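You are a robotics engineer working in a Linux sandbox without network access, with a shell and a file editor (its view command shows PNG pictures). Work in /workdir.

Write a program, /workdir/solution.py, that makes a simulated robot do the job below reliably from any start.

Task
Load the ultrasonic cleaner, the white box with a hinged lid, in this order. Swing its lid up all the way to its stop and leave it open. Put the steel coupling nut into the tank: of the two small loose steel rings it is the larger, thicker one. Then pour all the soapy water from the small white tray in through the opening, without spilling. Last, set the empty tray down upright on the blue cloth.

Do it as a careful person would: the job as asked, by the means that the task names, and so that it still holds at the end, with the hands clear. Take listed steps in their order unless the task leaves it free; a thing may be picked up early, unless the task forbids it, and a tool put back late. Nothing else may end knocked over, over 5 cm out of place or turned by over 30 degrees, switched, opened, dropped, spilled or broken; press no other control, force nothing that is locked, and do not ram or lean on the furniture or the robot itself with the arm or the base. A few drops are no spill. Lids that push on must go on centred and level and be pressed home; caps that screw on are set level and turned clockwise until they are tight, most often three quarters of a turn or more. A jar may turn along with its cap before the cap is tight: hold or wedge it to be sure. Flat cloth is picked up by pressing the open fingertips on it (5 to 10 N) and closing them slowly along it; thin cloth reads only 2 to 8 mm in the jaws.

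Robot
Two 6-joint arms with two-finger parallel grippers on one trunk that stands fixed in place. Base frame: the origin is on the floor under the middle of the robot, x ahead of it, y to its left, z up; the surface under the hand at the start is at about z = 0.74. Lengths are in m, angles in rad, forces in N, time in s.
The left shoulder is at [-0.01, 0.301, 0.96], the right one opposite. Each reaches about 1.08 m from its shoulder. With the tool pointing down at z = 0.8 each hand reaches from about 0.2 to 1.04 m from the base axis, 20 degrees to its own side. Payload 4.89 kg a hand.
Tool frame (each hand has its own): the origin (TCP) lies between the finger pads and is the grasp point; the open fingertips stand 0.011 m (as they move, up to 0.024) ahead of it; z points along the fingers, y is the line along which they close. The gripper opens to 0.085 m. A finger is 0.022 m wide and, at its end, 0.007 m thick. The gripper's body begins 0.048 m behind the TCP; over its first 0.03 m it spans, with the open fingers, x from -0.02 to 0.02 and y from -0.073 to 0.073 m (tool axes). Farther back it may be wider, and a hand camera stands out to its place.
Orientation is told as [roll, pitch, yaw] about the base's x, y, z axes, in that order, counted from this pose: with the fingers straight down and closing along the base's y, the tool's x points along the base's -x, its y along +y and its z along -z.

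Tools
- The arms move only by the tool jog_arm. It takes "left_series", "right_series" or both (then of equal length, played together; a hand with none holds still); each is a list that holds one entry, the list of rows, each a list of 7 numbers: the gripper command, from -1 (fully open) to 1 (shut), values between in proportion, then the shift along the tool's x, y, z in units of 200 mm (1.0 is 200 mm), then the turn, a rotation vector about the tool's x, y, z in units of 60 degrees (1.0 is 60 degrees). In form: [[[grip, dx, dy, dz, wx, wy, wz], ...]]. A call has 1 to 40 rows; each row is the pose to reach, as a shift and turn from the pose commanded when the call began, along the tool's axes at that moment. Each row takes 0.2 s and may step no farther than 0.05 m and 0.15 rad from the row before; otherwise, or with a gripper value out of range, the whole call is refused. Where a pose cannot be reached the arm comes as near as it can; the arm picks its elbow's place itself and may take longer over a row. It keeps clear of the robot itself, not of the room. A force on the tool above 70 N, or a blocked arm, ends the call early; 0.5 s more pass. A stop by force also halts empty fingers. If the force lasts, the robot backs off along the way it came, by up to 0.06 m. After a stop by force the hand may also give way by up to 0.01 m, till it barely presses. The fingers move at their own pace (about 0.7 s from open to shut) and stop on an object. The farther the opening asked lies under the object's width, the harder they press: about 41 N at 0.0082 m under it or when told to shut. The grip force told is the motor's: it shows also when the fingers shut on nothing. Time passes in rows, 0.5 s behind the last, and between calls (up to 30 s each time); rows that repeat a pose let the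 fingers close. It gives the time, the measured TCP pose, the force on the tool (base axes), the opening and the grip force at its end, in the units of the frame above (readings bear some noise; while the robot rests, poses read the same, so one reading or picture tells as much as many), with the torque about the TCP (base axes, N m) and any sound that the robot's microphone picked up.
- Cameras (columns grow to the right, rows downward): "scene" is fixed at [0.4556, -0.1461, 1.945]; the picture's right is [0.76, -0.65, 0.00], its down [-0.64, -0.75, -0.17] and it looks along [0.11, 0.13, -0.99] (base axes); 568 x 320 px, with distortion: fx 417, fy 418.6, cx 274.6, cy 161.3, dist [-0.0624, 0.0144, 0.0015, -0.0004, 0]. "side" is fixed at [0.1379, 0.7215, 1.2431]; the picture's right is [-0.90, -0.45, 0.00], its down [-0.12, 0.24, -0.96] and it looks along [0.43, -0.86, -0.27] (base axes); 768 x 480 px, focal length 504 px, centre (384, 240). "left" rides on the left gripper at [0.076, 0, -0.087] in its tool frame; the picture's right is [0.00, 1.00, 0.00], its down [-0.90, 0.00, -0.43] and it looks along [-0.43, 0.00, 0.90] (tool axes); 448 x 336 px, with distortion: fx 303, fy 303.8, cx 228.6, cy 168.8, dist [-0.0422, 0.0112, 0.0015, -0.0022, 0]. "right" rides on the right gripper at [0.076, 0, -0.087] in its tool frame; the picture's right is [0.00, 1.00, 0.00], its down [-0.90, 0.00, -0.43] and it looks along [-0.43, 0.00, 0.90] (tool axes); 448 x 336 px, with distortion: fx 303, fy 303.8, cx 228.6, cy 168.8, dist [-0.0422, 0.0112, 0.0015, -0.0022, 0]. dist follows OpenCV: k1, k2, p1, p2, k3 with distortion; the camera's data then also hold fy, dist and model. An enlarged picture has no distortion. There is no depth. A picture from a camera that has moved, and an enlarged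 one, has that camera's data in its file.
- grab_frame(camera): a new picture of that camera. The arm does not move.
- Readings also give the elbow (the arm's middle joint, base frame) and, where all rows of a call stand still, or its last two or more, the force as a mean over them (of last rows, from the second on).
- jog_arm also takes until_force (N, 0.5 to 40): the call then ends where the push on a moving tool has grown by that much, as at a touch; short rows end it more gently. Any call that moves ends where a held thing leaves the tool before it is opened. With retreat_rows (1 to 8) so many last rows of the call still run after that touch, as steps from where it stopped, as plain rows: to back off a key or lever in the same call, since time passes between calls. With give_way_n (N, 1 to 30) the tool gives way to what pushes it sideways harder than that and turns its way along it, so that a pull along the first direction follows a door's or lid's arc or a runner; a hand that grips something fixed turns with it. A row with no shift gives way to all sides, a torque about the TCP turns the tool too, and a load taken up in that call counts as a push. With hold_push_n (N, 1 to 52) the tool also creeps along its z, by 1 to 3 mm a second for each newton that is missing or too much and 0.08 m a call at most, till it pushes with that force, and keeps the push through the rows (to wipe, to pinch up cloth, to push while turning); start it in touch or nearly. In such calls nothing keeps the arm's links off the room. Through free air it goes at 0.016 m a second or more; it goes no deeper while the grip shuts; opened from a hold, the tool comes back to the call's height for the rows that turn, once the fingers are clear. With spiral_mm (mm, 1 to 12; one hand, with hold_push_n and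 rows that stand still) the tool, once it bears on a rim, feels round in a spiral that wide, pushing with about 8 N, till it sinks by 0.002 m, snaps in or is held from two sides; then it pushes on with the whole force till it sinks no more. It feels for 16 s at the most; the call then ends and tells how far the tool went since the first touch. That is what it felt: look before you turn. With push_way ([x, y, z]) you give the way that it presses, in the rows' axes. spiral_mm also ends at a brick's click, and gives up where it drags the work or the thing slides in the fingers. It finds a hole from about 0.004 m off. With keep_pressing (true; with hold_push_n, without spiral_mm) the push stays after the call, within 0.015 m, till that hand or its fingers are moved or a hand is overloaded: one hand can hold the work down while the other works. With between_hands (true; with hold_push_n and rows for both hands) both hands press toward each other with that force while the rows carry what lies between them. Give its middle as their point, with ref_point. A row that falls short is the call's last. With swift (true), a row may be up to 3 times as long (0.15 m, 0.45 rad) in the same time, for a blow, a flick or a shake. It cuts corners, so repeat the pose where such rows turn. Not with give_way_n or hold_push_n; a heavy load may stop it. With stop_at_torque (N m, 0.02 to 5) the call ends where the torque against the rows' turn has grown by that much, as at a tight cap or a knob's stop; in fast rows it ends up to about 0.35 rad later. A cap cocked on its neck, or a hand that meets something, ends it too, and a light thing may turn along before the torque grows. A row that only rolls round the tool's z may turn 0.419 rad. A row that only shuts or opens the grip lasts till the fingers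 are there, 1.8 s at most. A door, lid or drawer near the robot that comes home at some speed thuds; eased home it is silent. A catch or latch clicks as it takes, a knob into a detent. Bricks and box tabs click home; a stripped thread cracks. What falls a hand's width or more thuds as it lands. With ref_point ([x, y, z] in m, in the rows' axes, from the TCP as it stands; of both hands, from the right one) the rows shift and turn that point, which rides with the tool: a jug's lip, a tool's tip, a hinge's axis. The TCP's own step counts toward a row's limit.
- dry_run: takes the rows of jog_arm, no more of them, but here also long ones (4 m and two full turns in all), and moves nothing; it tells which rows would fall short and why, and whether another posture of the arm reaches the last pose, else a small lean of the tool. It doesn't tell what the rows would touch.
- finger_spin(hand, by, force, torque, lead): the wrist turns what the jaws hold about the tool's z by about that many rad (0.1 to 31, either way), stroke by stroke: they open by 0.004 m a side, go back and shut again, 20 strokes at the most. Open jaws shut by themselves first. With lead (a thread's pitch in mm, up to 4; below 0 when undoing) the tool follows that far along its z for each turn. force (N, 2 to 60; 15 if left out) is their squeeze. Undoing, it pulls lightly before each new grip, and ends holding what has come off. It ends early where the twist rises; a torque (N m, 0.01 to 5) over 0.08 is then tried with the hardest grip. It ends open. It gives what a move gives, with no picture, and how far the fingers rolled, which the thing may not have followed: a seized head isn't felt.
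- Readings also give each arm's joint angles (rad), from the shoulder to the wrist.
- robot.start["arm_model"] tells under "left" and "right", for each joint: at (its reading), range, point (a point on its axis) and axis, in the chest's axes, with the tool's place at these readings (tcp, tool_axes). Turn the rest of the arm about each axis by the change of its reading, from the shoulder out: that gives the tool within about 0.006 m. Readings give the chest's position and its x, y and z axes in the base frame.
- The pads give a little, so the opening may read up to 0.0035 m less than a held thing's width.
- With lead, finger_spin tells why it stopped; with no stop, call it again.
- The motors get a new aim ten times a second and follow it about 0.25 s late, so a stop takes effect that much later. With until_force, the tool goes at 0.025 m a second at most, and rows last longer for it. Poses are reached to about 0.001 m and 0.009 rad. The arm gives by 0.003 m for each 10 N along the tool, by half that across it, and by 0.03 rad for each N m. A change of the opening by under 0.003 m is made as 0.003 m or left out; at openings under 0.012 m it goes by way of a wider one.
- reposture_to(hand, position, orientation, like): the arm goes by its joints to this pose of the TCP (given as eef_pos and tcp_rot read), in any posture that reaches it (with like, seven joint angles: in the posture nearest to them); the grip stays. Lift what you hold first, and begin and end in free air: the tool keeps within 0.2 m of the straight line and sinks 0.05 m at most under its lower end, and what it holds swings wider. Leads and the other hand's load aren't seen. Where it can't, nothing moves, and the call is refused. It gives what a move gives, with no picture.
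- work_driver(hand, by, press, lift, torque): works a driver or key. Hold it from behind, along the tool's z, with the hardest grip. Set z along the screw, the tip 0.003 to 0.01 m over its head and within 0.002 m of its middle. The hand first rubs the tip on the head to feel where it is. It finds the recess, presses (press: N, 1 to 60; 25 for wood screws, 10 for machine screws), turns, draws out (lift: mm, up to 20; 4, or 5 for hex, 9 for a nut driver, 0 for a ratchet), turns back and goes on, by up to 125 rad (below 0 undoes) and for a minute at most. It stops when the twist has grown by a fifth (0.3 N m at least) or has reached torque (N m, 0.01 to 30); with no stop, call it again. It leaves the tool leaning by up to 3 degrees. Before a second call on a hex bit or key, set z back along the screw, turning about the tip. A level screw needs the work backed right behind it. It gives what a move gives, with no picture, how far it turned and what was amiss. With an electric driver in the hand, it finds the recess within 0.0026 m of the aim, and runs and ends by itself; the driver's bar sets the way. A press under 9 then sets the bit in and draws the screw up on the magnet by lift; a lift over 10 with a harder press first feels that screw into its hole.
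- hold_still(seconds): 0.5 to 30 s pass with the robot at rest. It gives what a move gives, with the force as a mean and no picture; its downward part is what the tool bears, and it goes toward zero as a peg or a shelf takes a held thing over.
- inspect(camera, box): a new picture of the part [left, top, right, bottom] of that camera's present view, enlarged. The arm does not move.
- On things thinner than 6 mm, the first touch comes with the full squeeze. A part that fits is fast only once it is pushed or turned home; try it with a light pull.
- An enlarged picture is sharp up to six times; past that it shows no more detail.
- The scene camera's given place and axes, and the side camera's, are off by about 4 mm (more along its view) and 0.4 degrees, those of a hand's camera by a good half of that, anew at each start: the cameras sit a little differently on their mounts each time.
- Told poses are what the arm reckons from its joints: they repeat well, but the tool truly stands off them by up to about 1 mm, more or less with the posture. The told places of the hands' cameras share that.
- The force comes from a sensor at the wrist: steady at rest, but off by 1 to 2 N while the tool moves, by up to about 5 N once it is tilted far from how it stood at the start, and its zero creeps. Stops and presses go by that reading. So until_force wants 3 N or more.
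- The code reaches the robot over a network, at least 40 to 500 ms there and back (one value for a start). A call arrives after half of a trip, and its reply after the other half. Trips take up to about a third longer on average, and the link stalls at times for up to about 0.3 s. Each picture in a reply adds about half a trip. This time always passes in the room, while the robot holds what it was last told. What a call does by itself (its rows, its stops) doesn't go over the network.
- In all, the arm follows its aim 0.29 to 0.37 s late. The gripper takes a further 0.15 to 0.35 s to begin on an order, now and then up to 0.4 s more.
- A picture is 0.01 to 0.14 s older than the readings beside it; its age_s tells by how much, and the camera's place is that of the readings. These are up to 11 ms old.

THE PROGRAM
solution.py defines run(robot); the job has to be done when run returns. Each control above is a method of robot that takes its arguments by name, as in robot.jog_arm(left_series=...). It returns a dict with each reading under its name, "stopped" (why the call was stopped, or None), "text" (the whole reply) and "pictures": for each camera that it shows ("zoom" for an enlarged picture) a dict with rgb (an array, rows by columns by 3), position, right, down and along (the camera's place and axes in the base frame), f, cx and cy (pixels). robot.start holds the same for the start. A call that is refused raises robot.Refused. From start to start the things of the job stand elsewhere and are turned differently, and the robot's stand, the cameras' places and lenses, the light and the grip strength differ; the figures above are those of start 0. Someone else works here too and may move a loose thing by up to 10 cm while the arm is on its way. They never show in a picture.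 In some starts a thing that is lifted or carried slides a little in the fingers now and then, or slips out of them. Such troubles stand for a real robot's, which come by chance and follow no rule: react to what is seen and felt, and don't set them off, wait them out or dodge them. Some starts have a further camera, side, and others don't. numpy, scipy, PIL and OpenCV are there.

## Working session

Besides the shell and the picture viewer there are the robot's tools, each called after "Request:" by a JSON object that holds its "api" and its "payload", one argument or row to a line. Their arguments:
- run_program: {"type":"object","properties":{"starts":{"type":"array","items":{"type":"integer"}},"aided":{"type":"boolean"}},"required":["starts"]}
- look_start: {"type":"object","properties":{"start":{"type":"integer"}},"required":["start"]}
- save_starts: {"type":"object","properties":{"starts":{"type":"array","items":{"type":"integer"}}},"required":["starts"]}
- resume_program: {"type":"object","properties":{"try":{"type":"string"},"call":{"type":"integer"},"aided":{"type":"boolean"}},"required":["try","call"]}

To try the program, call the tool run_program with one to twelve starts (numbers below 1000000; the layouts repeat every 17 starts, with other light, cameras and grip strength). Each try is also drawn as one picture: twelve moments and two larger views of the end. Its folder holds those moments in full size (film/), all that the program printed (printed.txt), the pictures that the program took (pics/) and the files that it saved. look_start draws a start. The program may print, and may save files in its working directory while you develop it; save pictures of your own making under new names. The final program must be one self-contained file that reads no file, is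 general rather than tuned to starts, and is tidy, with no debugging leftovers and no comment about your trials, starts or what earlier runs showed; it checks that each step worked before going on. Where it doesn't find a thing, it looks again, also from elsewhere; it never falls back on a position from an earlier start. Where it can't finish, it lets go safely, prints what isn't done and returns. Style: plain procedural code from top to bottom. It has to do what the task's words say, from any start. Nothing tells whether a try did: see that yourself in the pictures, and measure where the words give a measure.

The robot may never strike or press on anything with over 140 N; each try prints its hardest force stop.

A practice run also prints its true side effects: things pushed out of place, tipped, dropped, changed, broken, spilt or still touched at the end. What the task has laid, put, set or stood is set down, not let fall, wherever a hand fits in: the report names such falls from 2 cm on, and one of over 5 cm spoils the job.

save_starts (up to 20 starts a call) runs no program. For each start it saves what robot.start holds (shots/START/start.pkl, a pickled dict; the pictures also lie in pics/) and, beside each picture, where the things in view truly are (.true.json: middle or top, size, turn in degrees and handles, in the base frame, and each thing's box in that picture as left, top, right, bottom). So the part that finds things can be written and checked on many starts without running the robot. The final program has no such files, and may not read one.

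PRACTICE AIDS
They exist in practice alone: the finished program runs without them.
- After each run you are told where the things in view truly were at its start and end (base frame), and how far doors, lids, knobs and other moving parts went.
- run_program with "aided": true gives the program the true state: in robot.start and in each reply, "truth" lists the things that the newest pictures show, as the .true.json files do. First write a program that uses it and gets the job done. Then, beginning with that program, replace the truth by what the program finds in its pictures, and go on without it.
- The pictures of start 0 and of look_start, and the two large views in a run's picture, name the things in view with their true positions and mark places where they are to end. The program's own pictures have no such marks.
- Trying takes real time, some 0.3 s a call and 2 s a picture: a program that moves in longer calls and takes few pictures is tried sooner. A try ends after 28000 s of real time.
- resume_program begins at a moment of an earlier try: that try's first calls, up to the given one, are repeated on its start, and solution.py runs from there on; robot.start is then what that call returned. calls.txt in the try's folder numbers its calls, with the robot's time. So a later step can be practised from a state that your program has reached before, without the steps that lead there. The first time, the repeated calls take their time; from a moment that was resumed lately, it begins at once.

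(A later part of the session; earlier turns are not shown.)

Request:
{"api": "run_program", "payload": {
  "starts": [309,310,311,312,313,314,315,316]
}}

```text
start 309: the program ran to its end; ended at 210 s after 92 calls; force stops 0; side effects: none; picture: runs/024_start309/film.png
truly, at the start (base frame, m): ultrasonic cleaner lid middle [0.812, -0.196, 0.867], turned to -0.0 degrees (shut 0.0, open 100.0); coupling nut middle [0.948, 0.042, 0.748], turned -90.0 degrees; ultrasonic cleaner middle [0.821, -0.194, 0.802], turned -92.0 degrees; soapy water tray middle [0.591, -0.139, 0.761], turned -100.0 degrees; wiping cloth middle [0.467, 0.098, 0.741], its own corners [[0.345, 0.224, 0.741], [0.34, -0.015, 0.741], [0.581, -0.022, 0.741], [0.586, 0.217, 0.741]], 100% lying open
truly, at the end (base frame, m): ultrasonic cleaner lid middle [0.945, -0.199, 0.981], turned to 100.0 degrees (shut 0.0, open 100.0); coupling nut middle [0.829, -0.206, 0.789], turned -106.0 degrees; ultrasonic cleaner middle [0.821, -0.194, 0.802], turned -92.0 degrees; soapy water tray middle [0.461, 0.101, 0.762], turned -120.0 degrees; wiping cloth middle [0.467, 0.098, 0.741], its own corners [[0.345, 0.224, 0.741], [0.34, -0.015, 0.741], [0.581, -0.022, 0.741], [0.586, 0.217, 0.741]], 100% lying open; front organiser lid middle [0.747, 0.477, 0.896], turned to -0.0 degrees (shut 0.0, open 100.0)
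truly, parts that move: ultrasonic cleaner lid turns from 0 (shut) to 100 (open) degrees: -0 at the start, -0 to 100 on the way, 100 at the end; lower rod holder bolt turns from 0 (shut) to 360 (open) degrees: 0 at the start, 0 to 0 on the way, 0 at the end; lower rod holder slides from 0 (shut) to 170 (open) mm: 0 at the start, 0 to 0 on the way, 0 at the end; ultrasonic cleaner start key slides from 0 (shut) to 2 (open) mm: -0 at the start, -0 to -0 on the way, -0 at the end; dewar bail turns from -152 (shut) to 152 (open) degrees: 150.3 at the start, 150.3 to 150.3 on the way, 150.3 at the end; front organiser lid turns from 0 (shut) to 100 (open) degrees: -0 at the start, -0 to -0 on the way, -0 at the end; second organiser lid turns from 0 (shut) to 100 (open) degrees: -0 at the start, -0 to -0 on the way, -0 at the end; third organiser lid turns from 0 (shut) to 100 (open) degrees: -0 at the start, -0 to -0 on the way, -0 at the end
Done: the lid is up, the nut and the water are in the tank, and the tray stands on the cloth.

start 310: the program ran to its end; ended at 249 s after 94 calls; force stops 0; side effects: none; picture: runs/024_start310/film.png
truly, at the start (base frame, m): ultrasonic cleaner lid middle [0.812, -0.196, 0.867], turned to -0.0 degrees (shut 0.0, open 100.0); coupling nut middle [0.948, 0.042, 0.748], turned -90.0 degrees; ultrasonic cleaner middle [0.821, -0.194, 0.802], turned -92.0 degrees; soapy water tray middle [0.587, -0.149, 0.761], turned 69.0 degrees; wiping cloth middle [0.467, 0.098, 0.741], its own corners [[0.345, 0.224, 0.741], [0.34, -0.015, 0.741], [0.581, -0.022, 0.741], [0.586, 0.217, 0.741]], 100% lying open
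truly, at the end (base frame, m): ultrasonic cleaner lid middle [0.945, -0.199, 0.981], turned to 100.0 degrees (shut 0.0, open 100.0); coupling nut middle [0.828, -0.208, 0.789], turned -107.0 degrees; ultrasonic cleaner middle [0.821, -0.194, 0.802], turned -92.0 degrees; soapy water tray middle [0.468, 0.11, 0.762], turned 59.0 degrees; wiping cloth middle [0.467, 0.098, 0.741], its own corners [[0.345, 0.224, 0.741], [0.34, -0.015, 0.741], [0.581, -0.022, 0.741], [0.586, 0.217, 0.741]], 100% lying open; front organiser lid middle [0.747, 0.477, 0.896], turned to -0.0 degrees (shut 0.0, open 100.0); lid middle [0.64, 0.56, 0.829], turned -90.0 degrees
truly, parts that move: ultrasonic cleaner lid turns from 0 (shut) to 100 (open) degrees: -0 at the start, -0 to 100 on the way, 100 at the end; lower rod holder bolt turns from 0 (shut) to 360 (open) degrees: 0 at the start, 0 to 0 on the way, 0 at the end; lower rod holder slides from 0 (shut) to 170 (open) mm: 0 at the start, 0 to 0 on the way, 0 at the end; ultrasonic cleaner start key slides from 0 (shut) to 2 (open) mm: -0 at the start, -0 to -0 on the way, -0 at the end; upper rod holder bolt turns from 0 (shut) to 360 (open) degrees: 0 at the start, 0 to 0 on the way, 0 at the end; dewar bail turns from -152 (shut) to 152 (open) degrees: 150.3 at the start, 150.3 to 150.3 on the way, 150.3 at the end; front organiser lid turns from 0 (shut) to 100 (open) degrees: -0 at the start, -0 to -0 on the way, -0 at the end; second organiser lid turns from 0 (shut) to 100 (open) degrees: -0 at the start, -0 to -0 on the way, -0 at the end
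Done: the lid is up, the nut and the water are in the tank, and the tray stands on the cloth.

start 311: the program ran to its end; ended at 238 s after 93 calls; force stops 0; side effects: none; picture: runs/024_start311/film.png
truly, at the start (base frame, m): ultrasonic cleaner lid middle [0.712, -0.196, 0.867], turned to -0.0 degrees (shut 0.0, open 100.0); coupling nut middle [0.848, 0.042, 0.748], turned -90.0 degrees; ultrasonic cleaner middle [0.721, -0.194, 0.802], turned -92.0 degrees; soapy water tray middle [0.505, -0.175, 0.761], turned 79.0 degrees; wiping cloth middle [0.367, 0.098, 0.741], its own corners [[0.245, 0.224, 0.741], [0.24, -0.015, 0.741], [0.481, -0.022, 0.741], [0.486, 0.217, 0.741]], 100% lying open
truly, at the end (base frame, m): ultrasonic cleaner lid middle [0.845, -0.199, 0.981], turned to 100.0 degrees (shut 0.0, open 100.0); coupling nut middle [0.729, -0.207, 0.789], turned -105.0 degrees; ultrasonic cleaner middle [0.721, -0.194, 0.802], turned -92.0 degrees; soapy water tray middle [0.364, 0.097, 0.762], turned 60.0 degrees; wiping cloth middle [0.367, 0.098, 0.741], its own corners [[0.245, 0.224, 0.741], [0.24, -0.015, 0.741], [0.481, -0.022, 0.741], [0.486, 0.217, 0.741]], 100% lying open; front organiser lid middle [0.647, 0.477, 0.896], turned to -0.0 degrees (shut 0.0, open 100.0); lid middle [0.54, 0.56, 0.829], turned -90.0 degrees; second organiser lid middle [0.704, 0.477, 0.896], turned to -0.0 degrees (shut 0.0, open 100.0); centring ring middle [0.645, 0.425, 0.832], turned 30.0 degrees; lid middle [0.54, 0.64, 0.829], turned -90.0 degrees; centring ring middle [0.647, 0.373, 0.832], turned 70.0 degrees; third organiser lid middle [0.761, 0.477, 0.896], turned to -0.0 degrees (shut 0.0, open 100.0)
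truly, parts that move: ultrasonic cleaner lid turns from 0 (shut) to 100 (open) degrees: -0 at the start, -0 to 100 on the way, 100 at the end; front organiser lid turns from 0 (shut) to 100 (open) degrees: -0 at the start, -0 to -0 on the way, -0 at the end; second organiser lid turns from 0 (shut) to 100 (open) degrees: -0 at the start, -0 to -0 on the way, -0 at the end; lower rod holder bolt turns from 0 (shut) to 360 (open) degrees: 0 at the start, 0 to 0 on the way, 0 at the end; lower rod holder slides from 0 (shut) to 170 (open) mm: 0 at the start, 0 to 0 on the way, 0 at the end; ultrasonic cleaner start key slides from 0 (shut) to 2 (open) mm: -0 at the start, -0 to -0 on the way, -0 at the end; dewar bail turns from -152 (shut) to 152 (open) degrees: 150.3 at the start, 150.3 to 150.3 on the way, 150.3 at the end; third organiser lid turns from 0 (shut) to 100 (open) degrees: -0 at the start, -0 to -0 on the way, -0 at the end
Done: the lid is up, the nut and the water are in the tank, and the tray stands on the cloth.

start 312: the program ran to its end; ended at 229 s after 92 calls; force stops 0; side effects: none; picture: runs/024_start312/film.png
truly, at the start (base frame, m): ultrasonic cleaner lid middle [0.812, -0.146, 0.867], turned to -0.0 degrees (shut 0.0, open 100.0); coupling nut middle [0.948, 0.092, 0.748], turned -90.0 degrees; ultrasonic cleaner middle [0.821, -0.144, 0.802], turned -92.0 degrees; soapy water tray middle [0.598, -0.108, 0.761], turned 139.0 degrees; wiping cloth middle [0.467, 0.148, 0.741], its own corners [[0.345, 0.274, 0.741], [0.34, 0.035, 0.741], [0.581, 0.028, 0.741], [0.586, 0.267, 0.741]], 100% lying open
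truly, at the end (base frame, m): ultrasonic cleaner lid middle [0.945, -0.149, 0.981], turned to 100.0 degrees (shut 0.0, open 100.0); coupling nut middle [0.833, -0.16, 0.789], turned -110.0 degrees; ultrasonic cleaner middle [0.821, -0.144, 0.802], turned -92.0 degrees; soapy water tray middle [0.464, 0.151, 0.762], turned 170.0 degrees; wiping cloth middle [0.467, 0.148, 0.741], its own corners [[0.345, 0.274, 0.741], [0.34, 0.035, 0.741], [0.581, 0.028, 0.741], [0.586, 0.267, 0.741]], 100% lying open; front organiser lid middle [0.747, 0.527, 0.896], turned to -0.0 degrees (shut 0.0, open 100.0); lid middle [0.64, 0.61, 0.829], turned -90.0 degrees
truly, parts that move: ultrasonic cleaner lid turns from 0 (shut) to 100 (open) degrees: -0 at the start, -0 to 100 on the way, 100 at the end; lower rod holder bolt turns from 0 (shut) to 360 (open) degrees: 0 at the start, 0 to 0 on the way, 0 at the end; lower rod holder slides from 0 (shut) to 170 (open) mm: 0 at the start, 0 to 0 on the way, 0 at the end; ultrasonic cleaner start key slides from 0 (shut) to 2 (open) mm: -0 at the start, -0 to -0 on the way, -0 at the end; dewar bail turns from -152 (shut) to 152 (open) degrees: 150.3 at the start, 150.3 to 150.3 on the way, 150.3 at the end; front organiser lid turns from 0 (shut) to 100 (open) degrees: -0 at the start, -0 to -0 on the way, -0 at the end; second organiser lid turns from 0 (shut) to 100 (open) degrees: -0 at the start, -0 to -0 on the way, -0 at the end; third organiser lid turns from 0 (shut) to 100 (open) degrees: -0 at the start, -0 to -0 on the way, -0 at the end
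Done: the lid is up, the nut and the water are in the tank, and the tray stands on the cloth.

start 313: the program ran to its end; ended at 208 s after 94 calls; force stops 0; side effects: none; picture: runs/024_start313/film.png
truly, at the start (base frame, m): ultrasonic cleaner lid middle [0.812, -0.196, 0.867], turned to -0.0 degrees (shut 0.0, open 100.0); coupling nut middle [0.948, 0.042, 0.748], turned -90.0 degrees; ultrasonic cleaner middle [0.821, -0.194, 0.802], turned -92.0 degrees; soapy water tray middle [0.58, -0.208, 0.761], turned -88.0 degrees; wiping cloth middle [0.467, 0.098, 0.741], its own corners [[0.345, 0.224, 0.741], [0.34, -0.015, 0.741], [0.581, -0.022, 0.741], [0.586, 0.217, 0.741]], 100% lying open
truly, at the end (base frame, m): ultrasonic cleaner lid middle [0.945, -0.199, 0.981], turned to 100.0 degrees (shut 0.0, open 100.0); coupling nut middle [0.828, -0.21, 0.789], turned -108.0 degrees; ultrasonic cleaner middle [0.821, -0.194, 0.802], turned -91.0 degrees; soapy water tray middle [0.472, 0.099, 0.762], turned -10.0 degrees; wiping cloth middle [0.467, 0.098, 0.741], its own corners [[0.345, 0.223, 0.741], [0.34, -0.015, 0.741], [0.581, -0.022, 0.741], [0.586, 0.217, 0.741]], 100% lying open; front organiser lid middle [0.747, 0.477, 0.896], turned to -0.0 degrees (shut 0.0, open 100.0); lid middle [0.64, 0.56, 0.829], turned -90.0 degrees
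truly, parts that move: ultrasonic cleaner lid turns from 0 (shut) to 100 (open) degrees: -0 at the start, -0 to 100 on the way, 100 at the end; lower rod holder bolt turns from 0 (shut) to 360 (open) degrees: 0 at the start, 0 to 0 on the way, 0 at the end; lower rod holder slides from 0 (shut) to 170 (open) mm: 0 at the start, 0 to 0 on the way, 0 at the end; ultrasonic cleaner start key slides from 0 (shut) to 2 (open) mm: -0 at the start, -0 to -0 on the way, -0 at the end; upper rod holder bolt turns from 0 (shut) to 360 (open) degrees: 0 at the start, 0 to 0 on the way, 0 at the end; dewar bail turns from -152 (shut) to 152 (open) degrees: 150.3 at the start, 150.3 to 150.3 on the way, 150.3 at the end; front organiser lid turns from 0 (shut) to 100 (open) degrees: -0 at the start, -0 to -0 on the way, -0 at the end; second organiser lid turns from 0 (shut) to 100 (open) degrees: -0 at the start, -0 to -0 on the way, -0 at the end
Done: the lid is up, the nut and the water are in the tank, and the tray stands on the cloth.

start 314: the program ran to its end; ended at 241 s after 93 calls; force stops 0; side effects: none; picture: runs/024_start314/film.png
truly, at the start (base frame, m): ultrasonic cleaner lid middle [0.762, -0.246, 0.867], turned to -0.0 degrees (shut 0.0, open 100.0); coupling nut middle [0.898, -0.008, 0.748], turned -90.0 degrees; ultrasonic cleaner middle [0.771, -0.244, 0.802], turned -92.0 degrees; soapy water tray middle [0.543, -0.202, 0.761], turned -148.0 degrees; wiping cloth middle [0.417, 0.048, 0.741], its own corners [[0.294, 0.174, 0.741], [0.29, -0.065, 0.741], [0.531, -0.072, 0.741], [0.536, 0.167, 0.741]], 100% lying open
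truly, at the end (base frame, m): ultrasonic cleaner lid middle [0.895, -0.249, 0.981], turned to 100.0 degrees (shut 0.0, open 100.0); coupling nut middle [0.779, -0.258, 0.789], turned -103.0 degrees; ultrasonic cleaner middle [0.771, -0.244, 0.802], turned -92.0 degrees; soapy water tray middle [0.415, 0.047, 0.762], turned -119.0 degrees; wiping cloth middle [0.417, 0.048, 0.741], its own corners [[0.294, 0.174, 0.741], [0.29, -0.065, 0.741], [0.531, -0.072, 0.741], [0.536, 0.167, 0.741]], 100% lying open; front organiser lid middle [0.697, 0.427, 0.896], turned to -0.0 degrees (shut 0.0, open 100.0); lid middle [0.59, 0.51, 0.829], turned -90.0 degrees; second organiser lid middle [0.754, 0.427, 0.896], turned to -0.0 degrees (shut 0.0, open 100.0)
truly, parts that move: ultrasonic cleaner lid turns from 0 (shut) to 100 (open) degrees: -0 at the start, -0 to 100 on the way, 100 at the end; front organiser lid turns from 0 (shut) to 100 (open) degrees: -0 at the start, -0 to -0 on the way, -0 at the end; lower rod holder bolt turns from 0 (shut) to 360 (open) degrees: 0 at the start, 0 to 0 on the way, 0 at the end; lower rod holder slides from 0 (shut) to 170 (open) mm: 0 at the start, 0 to 0 on the way, 0 at the end; ultrasonic cleaner start key slides from 0 (shut) to 2 (open) mm: -0 at the start, -0 to -0 on the way, -0 at the end; dewar bail turns from -152 (shut) to 152 (open) degrees: 150.3 at the start, 150.3 to 150.3 on the way, 150.3 at the end; second organiser lid turns from 0 (shut) to 100 (open) degrees: -0 at the start, -0 to -0 on the way, -0 at the end; third organiser lid turns from 0 (shut) to 100 (open) degrees: -0 at the start, -0 to -0 on the way, -0 at the end
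Done: the lid is up, the nut and the water are in the tank, and the tray stands on the cloth.

start 315: the program ran to its end; ended at 216 s after 93 calls; force stops 0; side effects: none; picture: runs/024_start315/film.png
truly, at the start (base frame, m): ultrasonic cleaner lid middle [0.762, -0.196, 0.867], turned to -0.0 degrees (shut 0.0, open 100.0); coupling nut middle [0.898, 0.042, 0.748], turned -90.0 degrees; ultrasonic cleaner middle [0.771, -0.194, 0.802], turned -92.0 degrees; soapy water tray middle [0.549, -0.213, 0.761], turned 150.0 degrees; wiping cloth middle [0.417, 0.098, 0.741], its own corners [[0.295, 0.224, 0.741], [0.29, -0.015, 0.741], [0.531, -0.022, 0.741], [0.536, 0.217, 0.741]], 100% lying open
truly, at the end (base frame, m): ultrasonic cleaner lid middle [0.895, -0.199, 0.981], turned to 100.0 degrees (shut 0.0, open 100.0); coupling nut middle [0.779, -0.209, 0.789], turned -107.0 degrees; ultrasonic cleaner middle [0.771, -0.194, 0.802], turned -92.0 degrees; soapy water tray middle [0.416, 0.092, 0.762], turned 170.0 degrees; wiping cloth middle [0.417, 0.098, 0.741], its own corners [[0.295, 0.224, 0.741], [0.29, -0.015, 0.741], [0.531, -0.022, 0.741], [0.536, 0.217, 0.741]], 100% lying open; front organiser lid middle [0.697, 0.477, 0.896], turned to -0.0 degrees (shut 0.0, open 100.0); lid middle [0.59, 0.56, 0.829], turned -90.0 degrees; second organiser lid middle [0.754, 0.477, 0.896], turned to -0.0 degrees (shut 0.0, open 100.0)
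truly, parts that move: ultrasonic cleaner lid turns from 0 (shut) to 100 (open) degrees: -0 at the start, -0 to 100 on the way, 100 at the end; front organiser lid turns from 0 (shut) to 100 (open) degrees: -0 at the start, -0 to -0 on the way, -0 at the end; lower rod holder bolt turns from 0 (shut) to 360 (open) degrees: 0 at the start, 0 to 0 on the way, 0 at the end; lower rod holder slides from 0 (shut) to 170 (open) mm: 0 at the start, 0 to 0 on the way, 0 at the end; ultrasonic cleaner start key slides from 0 (shut) to 2 (open) mm: -0 at the start, -0 to -0 on the way, -0 at the end; upper rod holder bolt turns from 0 (shut) to 360 (open) degrees: 0 at the start, 0 to 0 on the way, 0 at the end; dewar bail turns from -152 (shut) to 152 (open) degrees: 150.3 at the start, 150.3 to 150.3 on the way, 150.3 at the end; second organiser lid turns from 0 (shut) to 100 (open) degrees: -0 at the start, -0 to -0 on the way, -0 at the end
Done: the lid is up, the nut and the water are in the tank, and the tray stands on the cloth.

start 316: the program ran to its end; ended at 230 s after 91 calls; force stops 0; side effects: none; picture: runs/024_start316/film.png
truly, at the start (base frame, m): ultrasonic cleaner lid middle [0.812, -0.246, 0.867], turned to -0.0 degrees (shut 0.0, open 100.0); coupling nut middle [0.948, -0.007, 0.748], turned -90.0 degrees; ultrasonic cleaner middle [0.821, -0.244, 0.802], turned -91.0 degrees; soapy water tray middle [0.595, -0.287, 0.761], turned -1.0 degrees; wiping cloth middle [0.467, 0.048, 0.741], its own corners [[0.344, 0.174, 0.741], [0.34, -0.065, 0.741], [0.581, -0.072, 0.741], [0.586, 0.167, 0.741]], 100% lying open
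truly, at the end (base frame, m): ultrasonic cleaner lid middle [0.945, -0.249, 0.981], turned to 100.0 degrees (shut 0.0, open 100.0); coupling nut middle [0.829, -0.258, 0.789], turned -94.0 degrees; ultrasonic cleaner middle [0.821, -0.244, 0.802], turned -91.0 degrees; soapy water tray middle [0.47, 0.05, 0.762], turned 60.0 degrees; wiping cloth middle [0.467, 0.048, 0.741], its own corners [[0.344, 0.174, 0.741], [0.34, -0.065, 0.741], [0.581, -0.072, 0.741], [0.586, 0.167, 0.741]], 100% lying open; front organiser lid middle [0.747, 0.427, 0.896], turned to -0.0 degrees (shut 0.0, open 100.0); lid middle [0.64, 0.51, 0.829], turned -90.0 degrees
truly, parts that move: ultrasonic cleaner lid turns from 0 (shut) to 100 (open) degrees: -0 at the start, -0 to 100 on the way, 100 at the end; lower rod holder bolt turns from 0 (shut) to 360 (open) degrees: 0 at the start, 0 to 0 on the way, 0 at the end; lower rod holder slides from 0 (shut) to 170 (open) mm: 0 at the start, 0 to 0 on the way, 0 at the end; ultrasonic cleaner start key slides from 0 (shut) to 2 (open) mm: -0 at the start, -0 to -0 on the way, -0 at the end; dewar bail turns from -152 (shut) to 152 (open) degrees: 150.3 at the start, 150.3 to 150.3 on the way, 150.3 at the end; front organiser lid turns from 0 (shut) to 100 (open) degrees: -0 at the start, -0 to -0 on the way, -0 at the end; second organiser lid turns from 0 (shut) to 100 (open) degrees: -0 at the start, -0 to -0 on the way, -0 at the end; third organiser lid turns from 0 (shut) to 100 (open) degrees: -0 at the start, -0 to -0 on the way, -0 at the end
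Done: the lid is up, the nut and the water are in the tank, and the tray stands on the cloth.
```

```bash
cd /workdir; ls runs/024_start316 runs/024_start316/pics runs/024_start316/film | tr '\n' ' ' | cut -c1-1800; echo; cat runs/02[34]_*/printed.txt | sort | uniq -c; cmp solution.py dev/main.py && echo same
```

```text
runs/024_start316: calls.txt film film.png pics printed.txt solution.py  runs/024_start316/film: 00_0s.png 01_36s.png 02_47s.png 03_67s.png 04_82s.png 05_95s.png 06_113s.png 07_136s.png 08_144s.png 09_172s.png 10_200s.png 11_230s.png  runs/024_start316/pics: 000_left.json 000_left.png 000_right.json 000_right.png 000_scene.json 000_scene.png 000_side.json 000_side.png 002_scene.json 002_scene.png 003_left.json 003_left.png 004_right.json 004_right.png 007_right.json 007_right.png 024_right.json 024_right.png 025_right.json 025_right.png 032_left.json 032_left.png 033_zoom.json 033_zoom.png 035_left.json 035_left.png 038_left.json 038_left.png 040_left.json 040_left.png 046_scene.json 046_scene.png 047_left.json 047_left.png 048_right.json 048_right.png 049_left.json 049_left.png 058_left.json 058_left.png 059_zoom.json 059_zoom.png 064_scene.json 064_scene.png 065_left.json 065_left.png 066_right.json 066_right.png 068_left.json 068_left.png 070_scene.json 070_scene.png 071_left.json 071_left.png 072_right.json 072_right.png 074_right.json 074_right.png 075_right.json 075_right.png 077_right.json 077_right.png 080_right.json 080_right.png 083_right.json 083_right.png 089_scene.json 089_scene.png 090_left.json 090_left.png 091_right.json 091_right.png 099_left.json 099_left.png 101_scene.json 101_scene.png 102_left.json 102_left.png 103_right.json 103_right.png 110_right.json 110_right.png 111_right.json 111_right.png 

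     17 Done: the lid is up, the nut and the water are in the tank, and the tray stands on the cloth.
same
```

View /workdir/runs/024_start316/film.png

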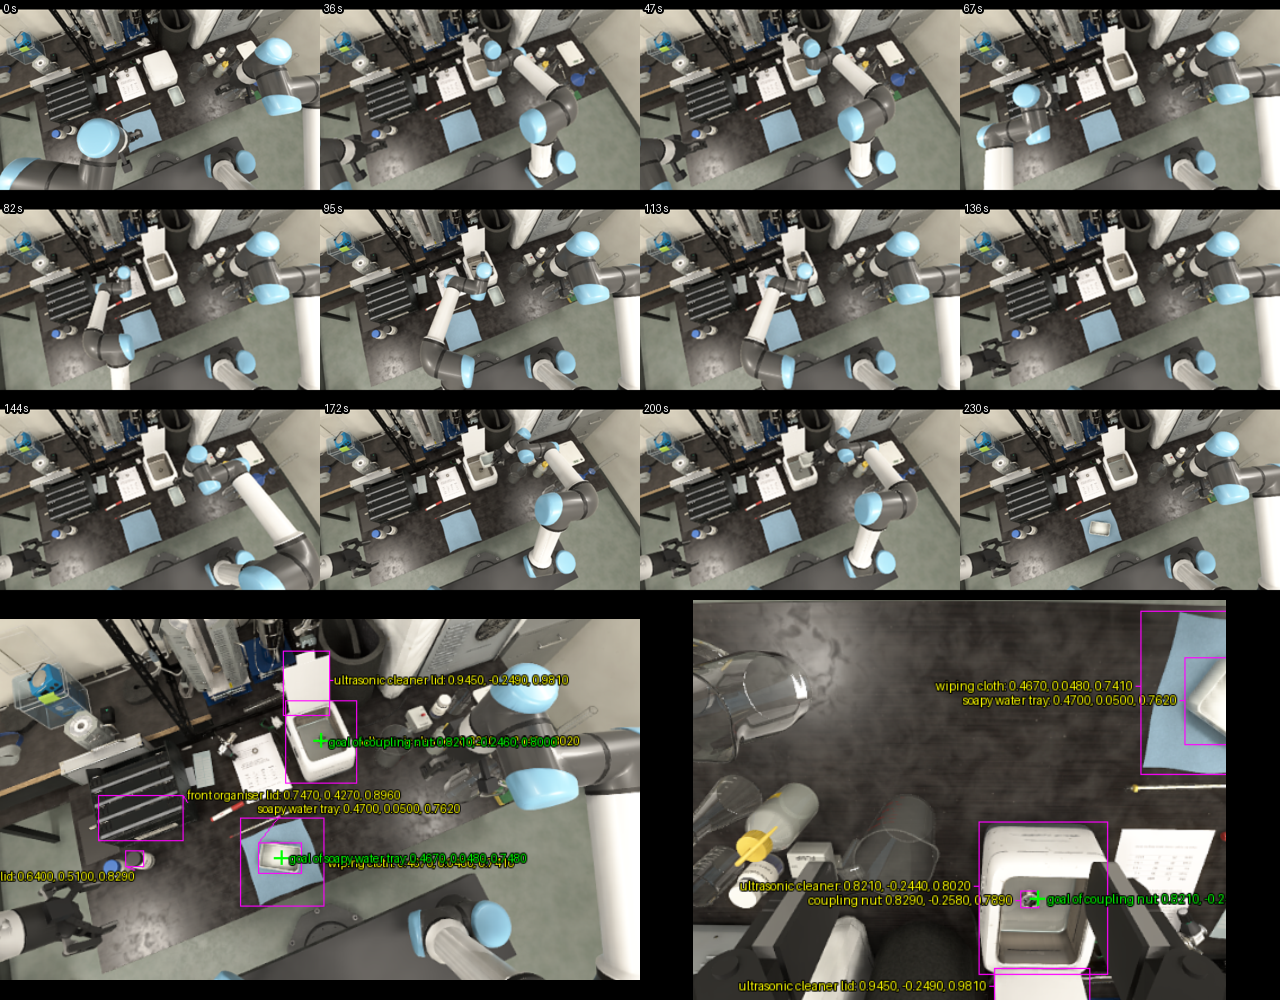

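```bash
cd /workdir; python - <<'E'
import cv2,glob,numpy as np
tiles=[]
for d in sorted(glob.glob('runs/02[34]_*')):
    r=sorted(glob.glob(d+'/pics/*_right.png'))
    # the tray from above while full (first close look) and at the end
    n=lambda f:int(f.split('/')[-1][:3])
    scenes=[n(f) for f in sorted(glob.glob(d+'/pics/*_scene.png'))]
    before=[f for f in r if n(f)>scenes[4]+2][0]
    a,b=[cv2.imread(f)[30:190,165:295] for f in (before,r[-1])]
    c=cv2.imread(d+'/film.png')[800:980,880:1130]; c=cv2.resize(c,(178,160))
    t=np.hstack([a,b,c]); cv2.putText(t,d[-3:],(2,14),0,0.5,(0,255,255),1); tiles.append(t)
tiles.append(tiles[0]*0)
cv2.imwrite('dev/v.png',np.vstack([np.hstack(tiles[i:i+3]) for i in range(0,18,3)]))
E
tail -14 runs/024_start316/calls.txt | cut -c1-220
```

```text
78 201.6 s jog_arm
79 201.9 s grab_frame
80 209.5 s jog_arm
81 209.8 s grab_frame
82 210.2 s grab_frame
83 210.7 s grab_frame
84 213.9 s jog_arm
85 217.2 s jog_arm
86 219.1 s jog_arm
87 222.5 s jog_arm
88 224.8 s jog_arm
89 225.1 s grab_frame
90 225.6 s grab_frame
91 230.3 s jog_arm
```

View /workdir/dev/v.png

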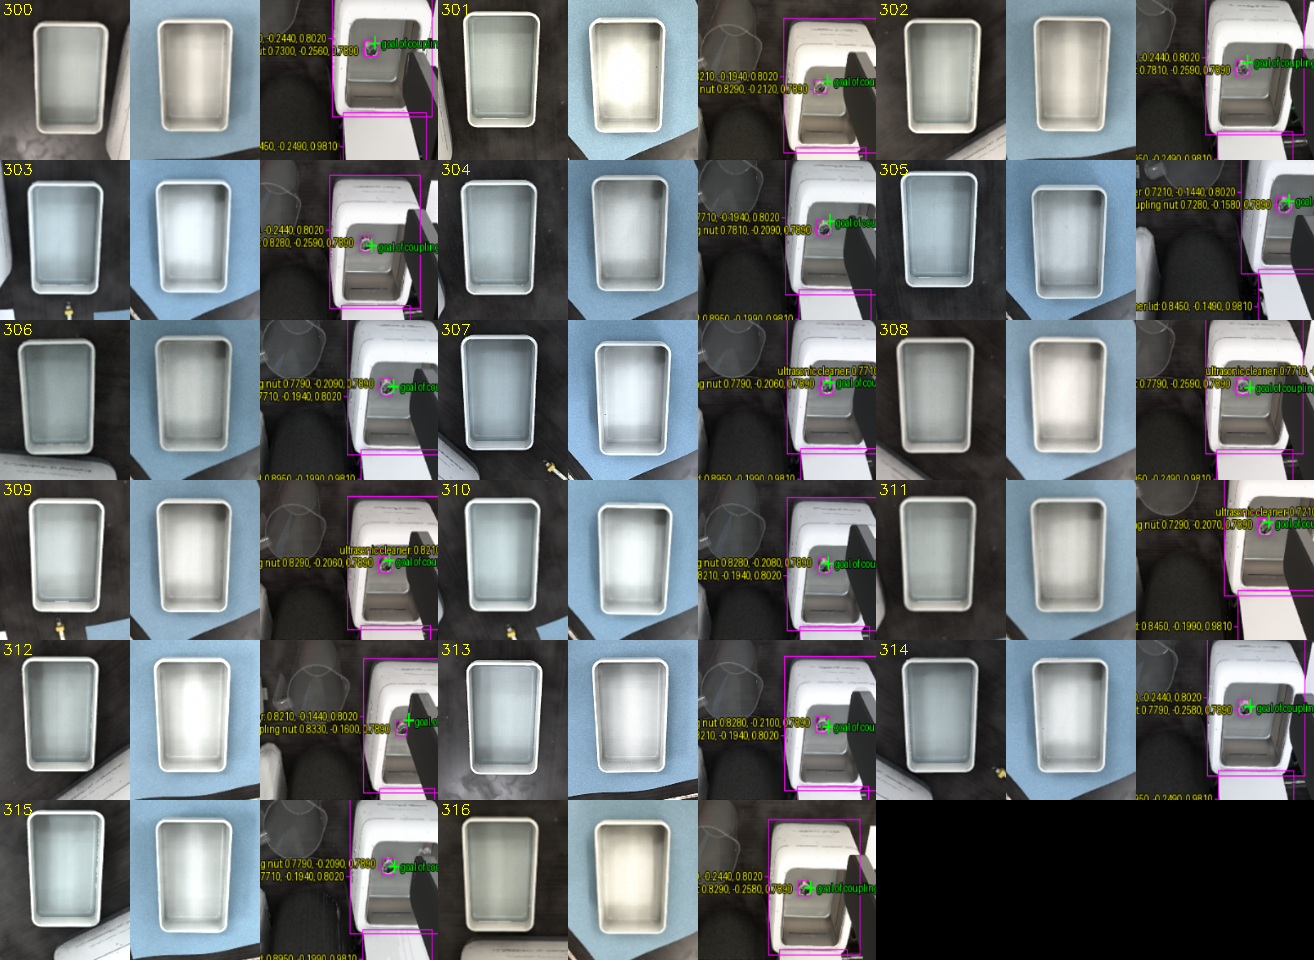

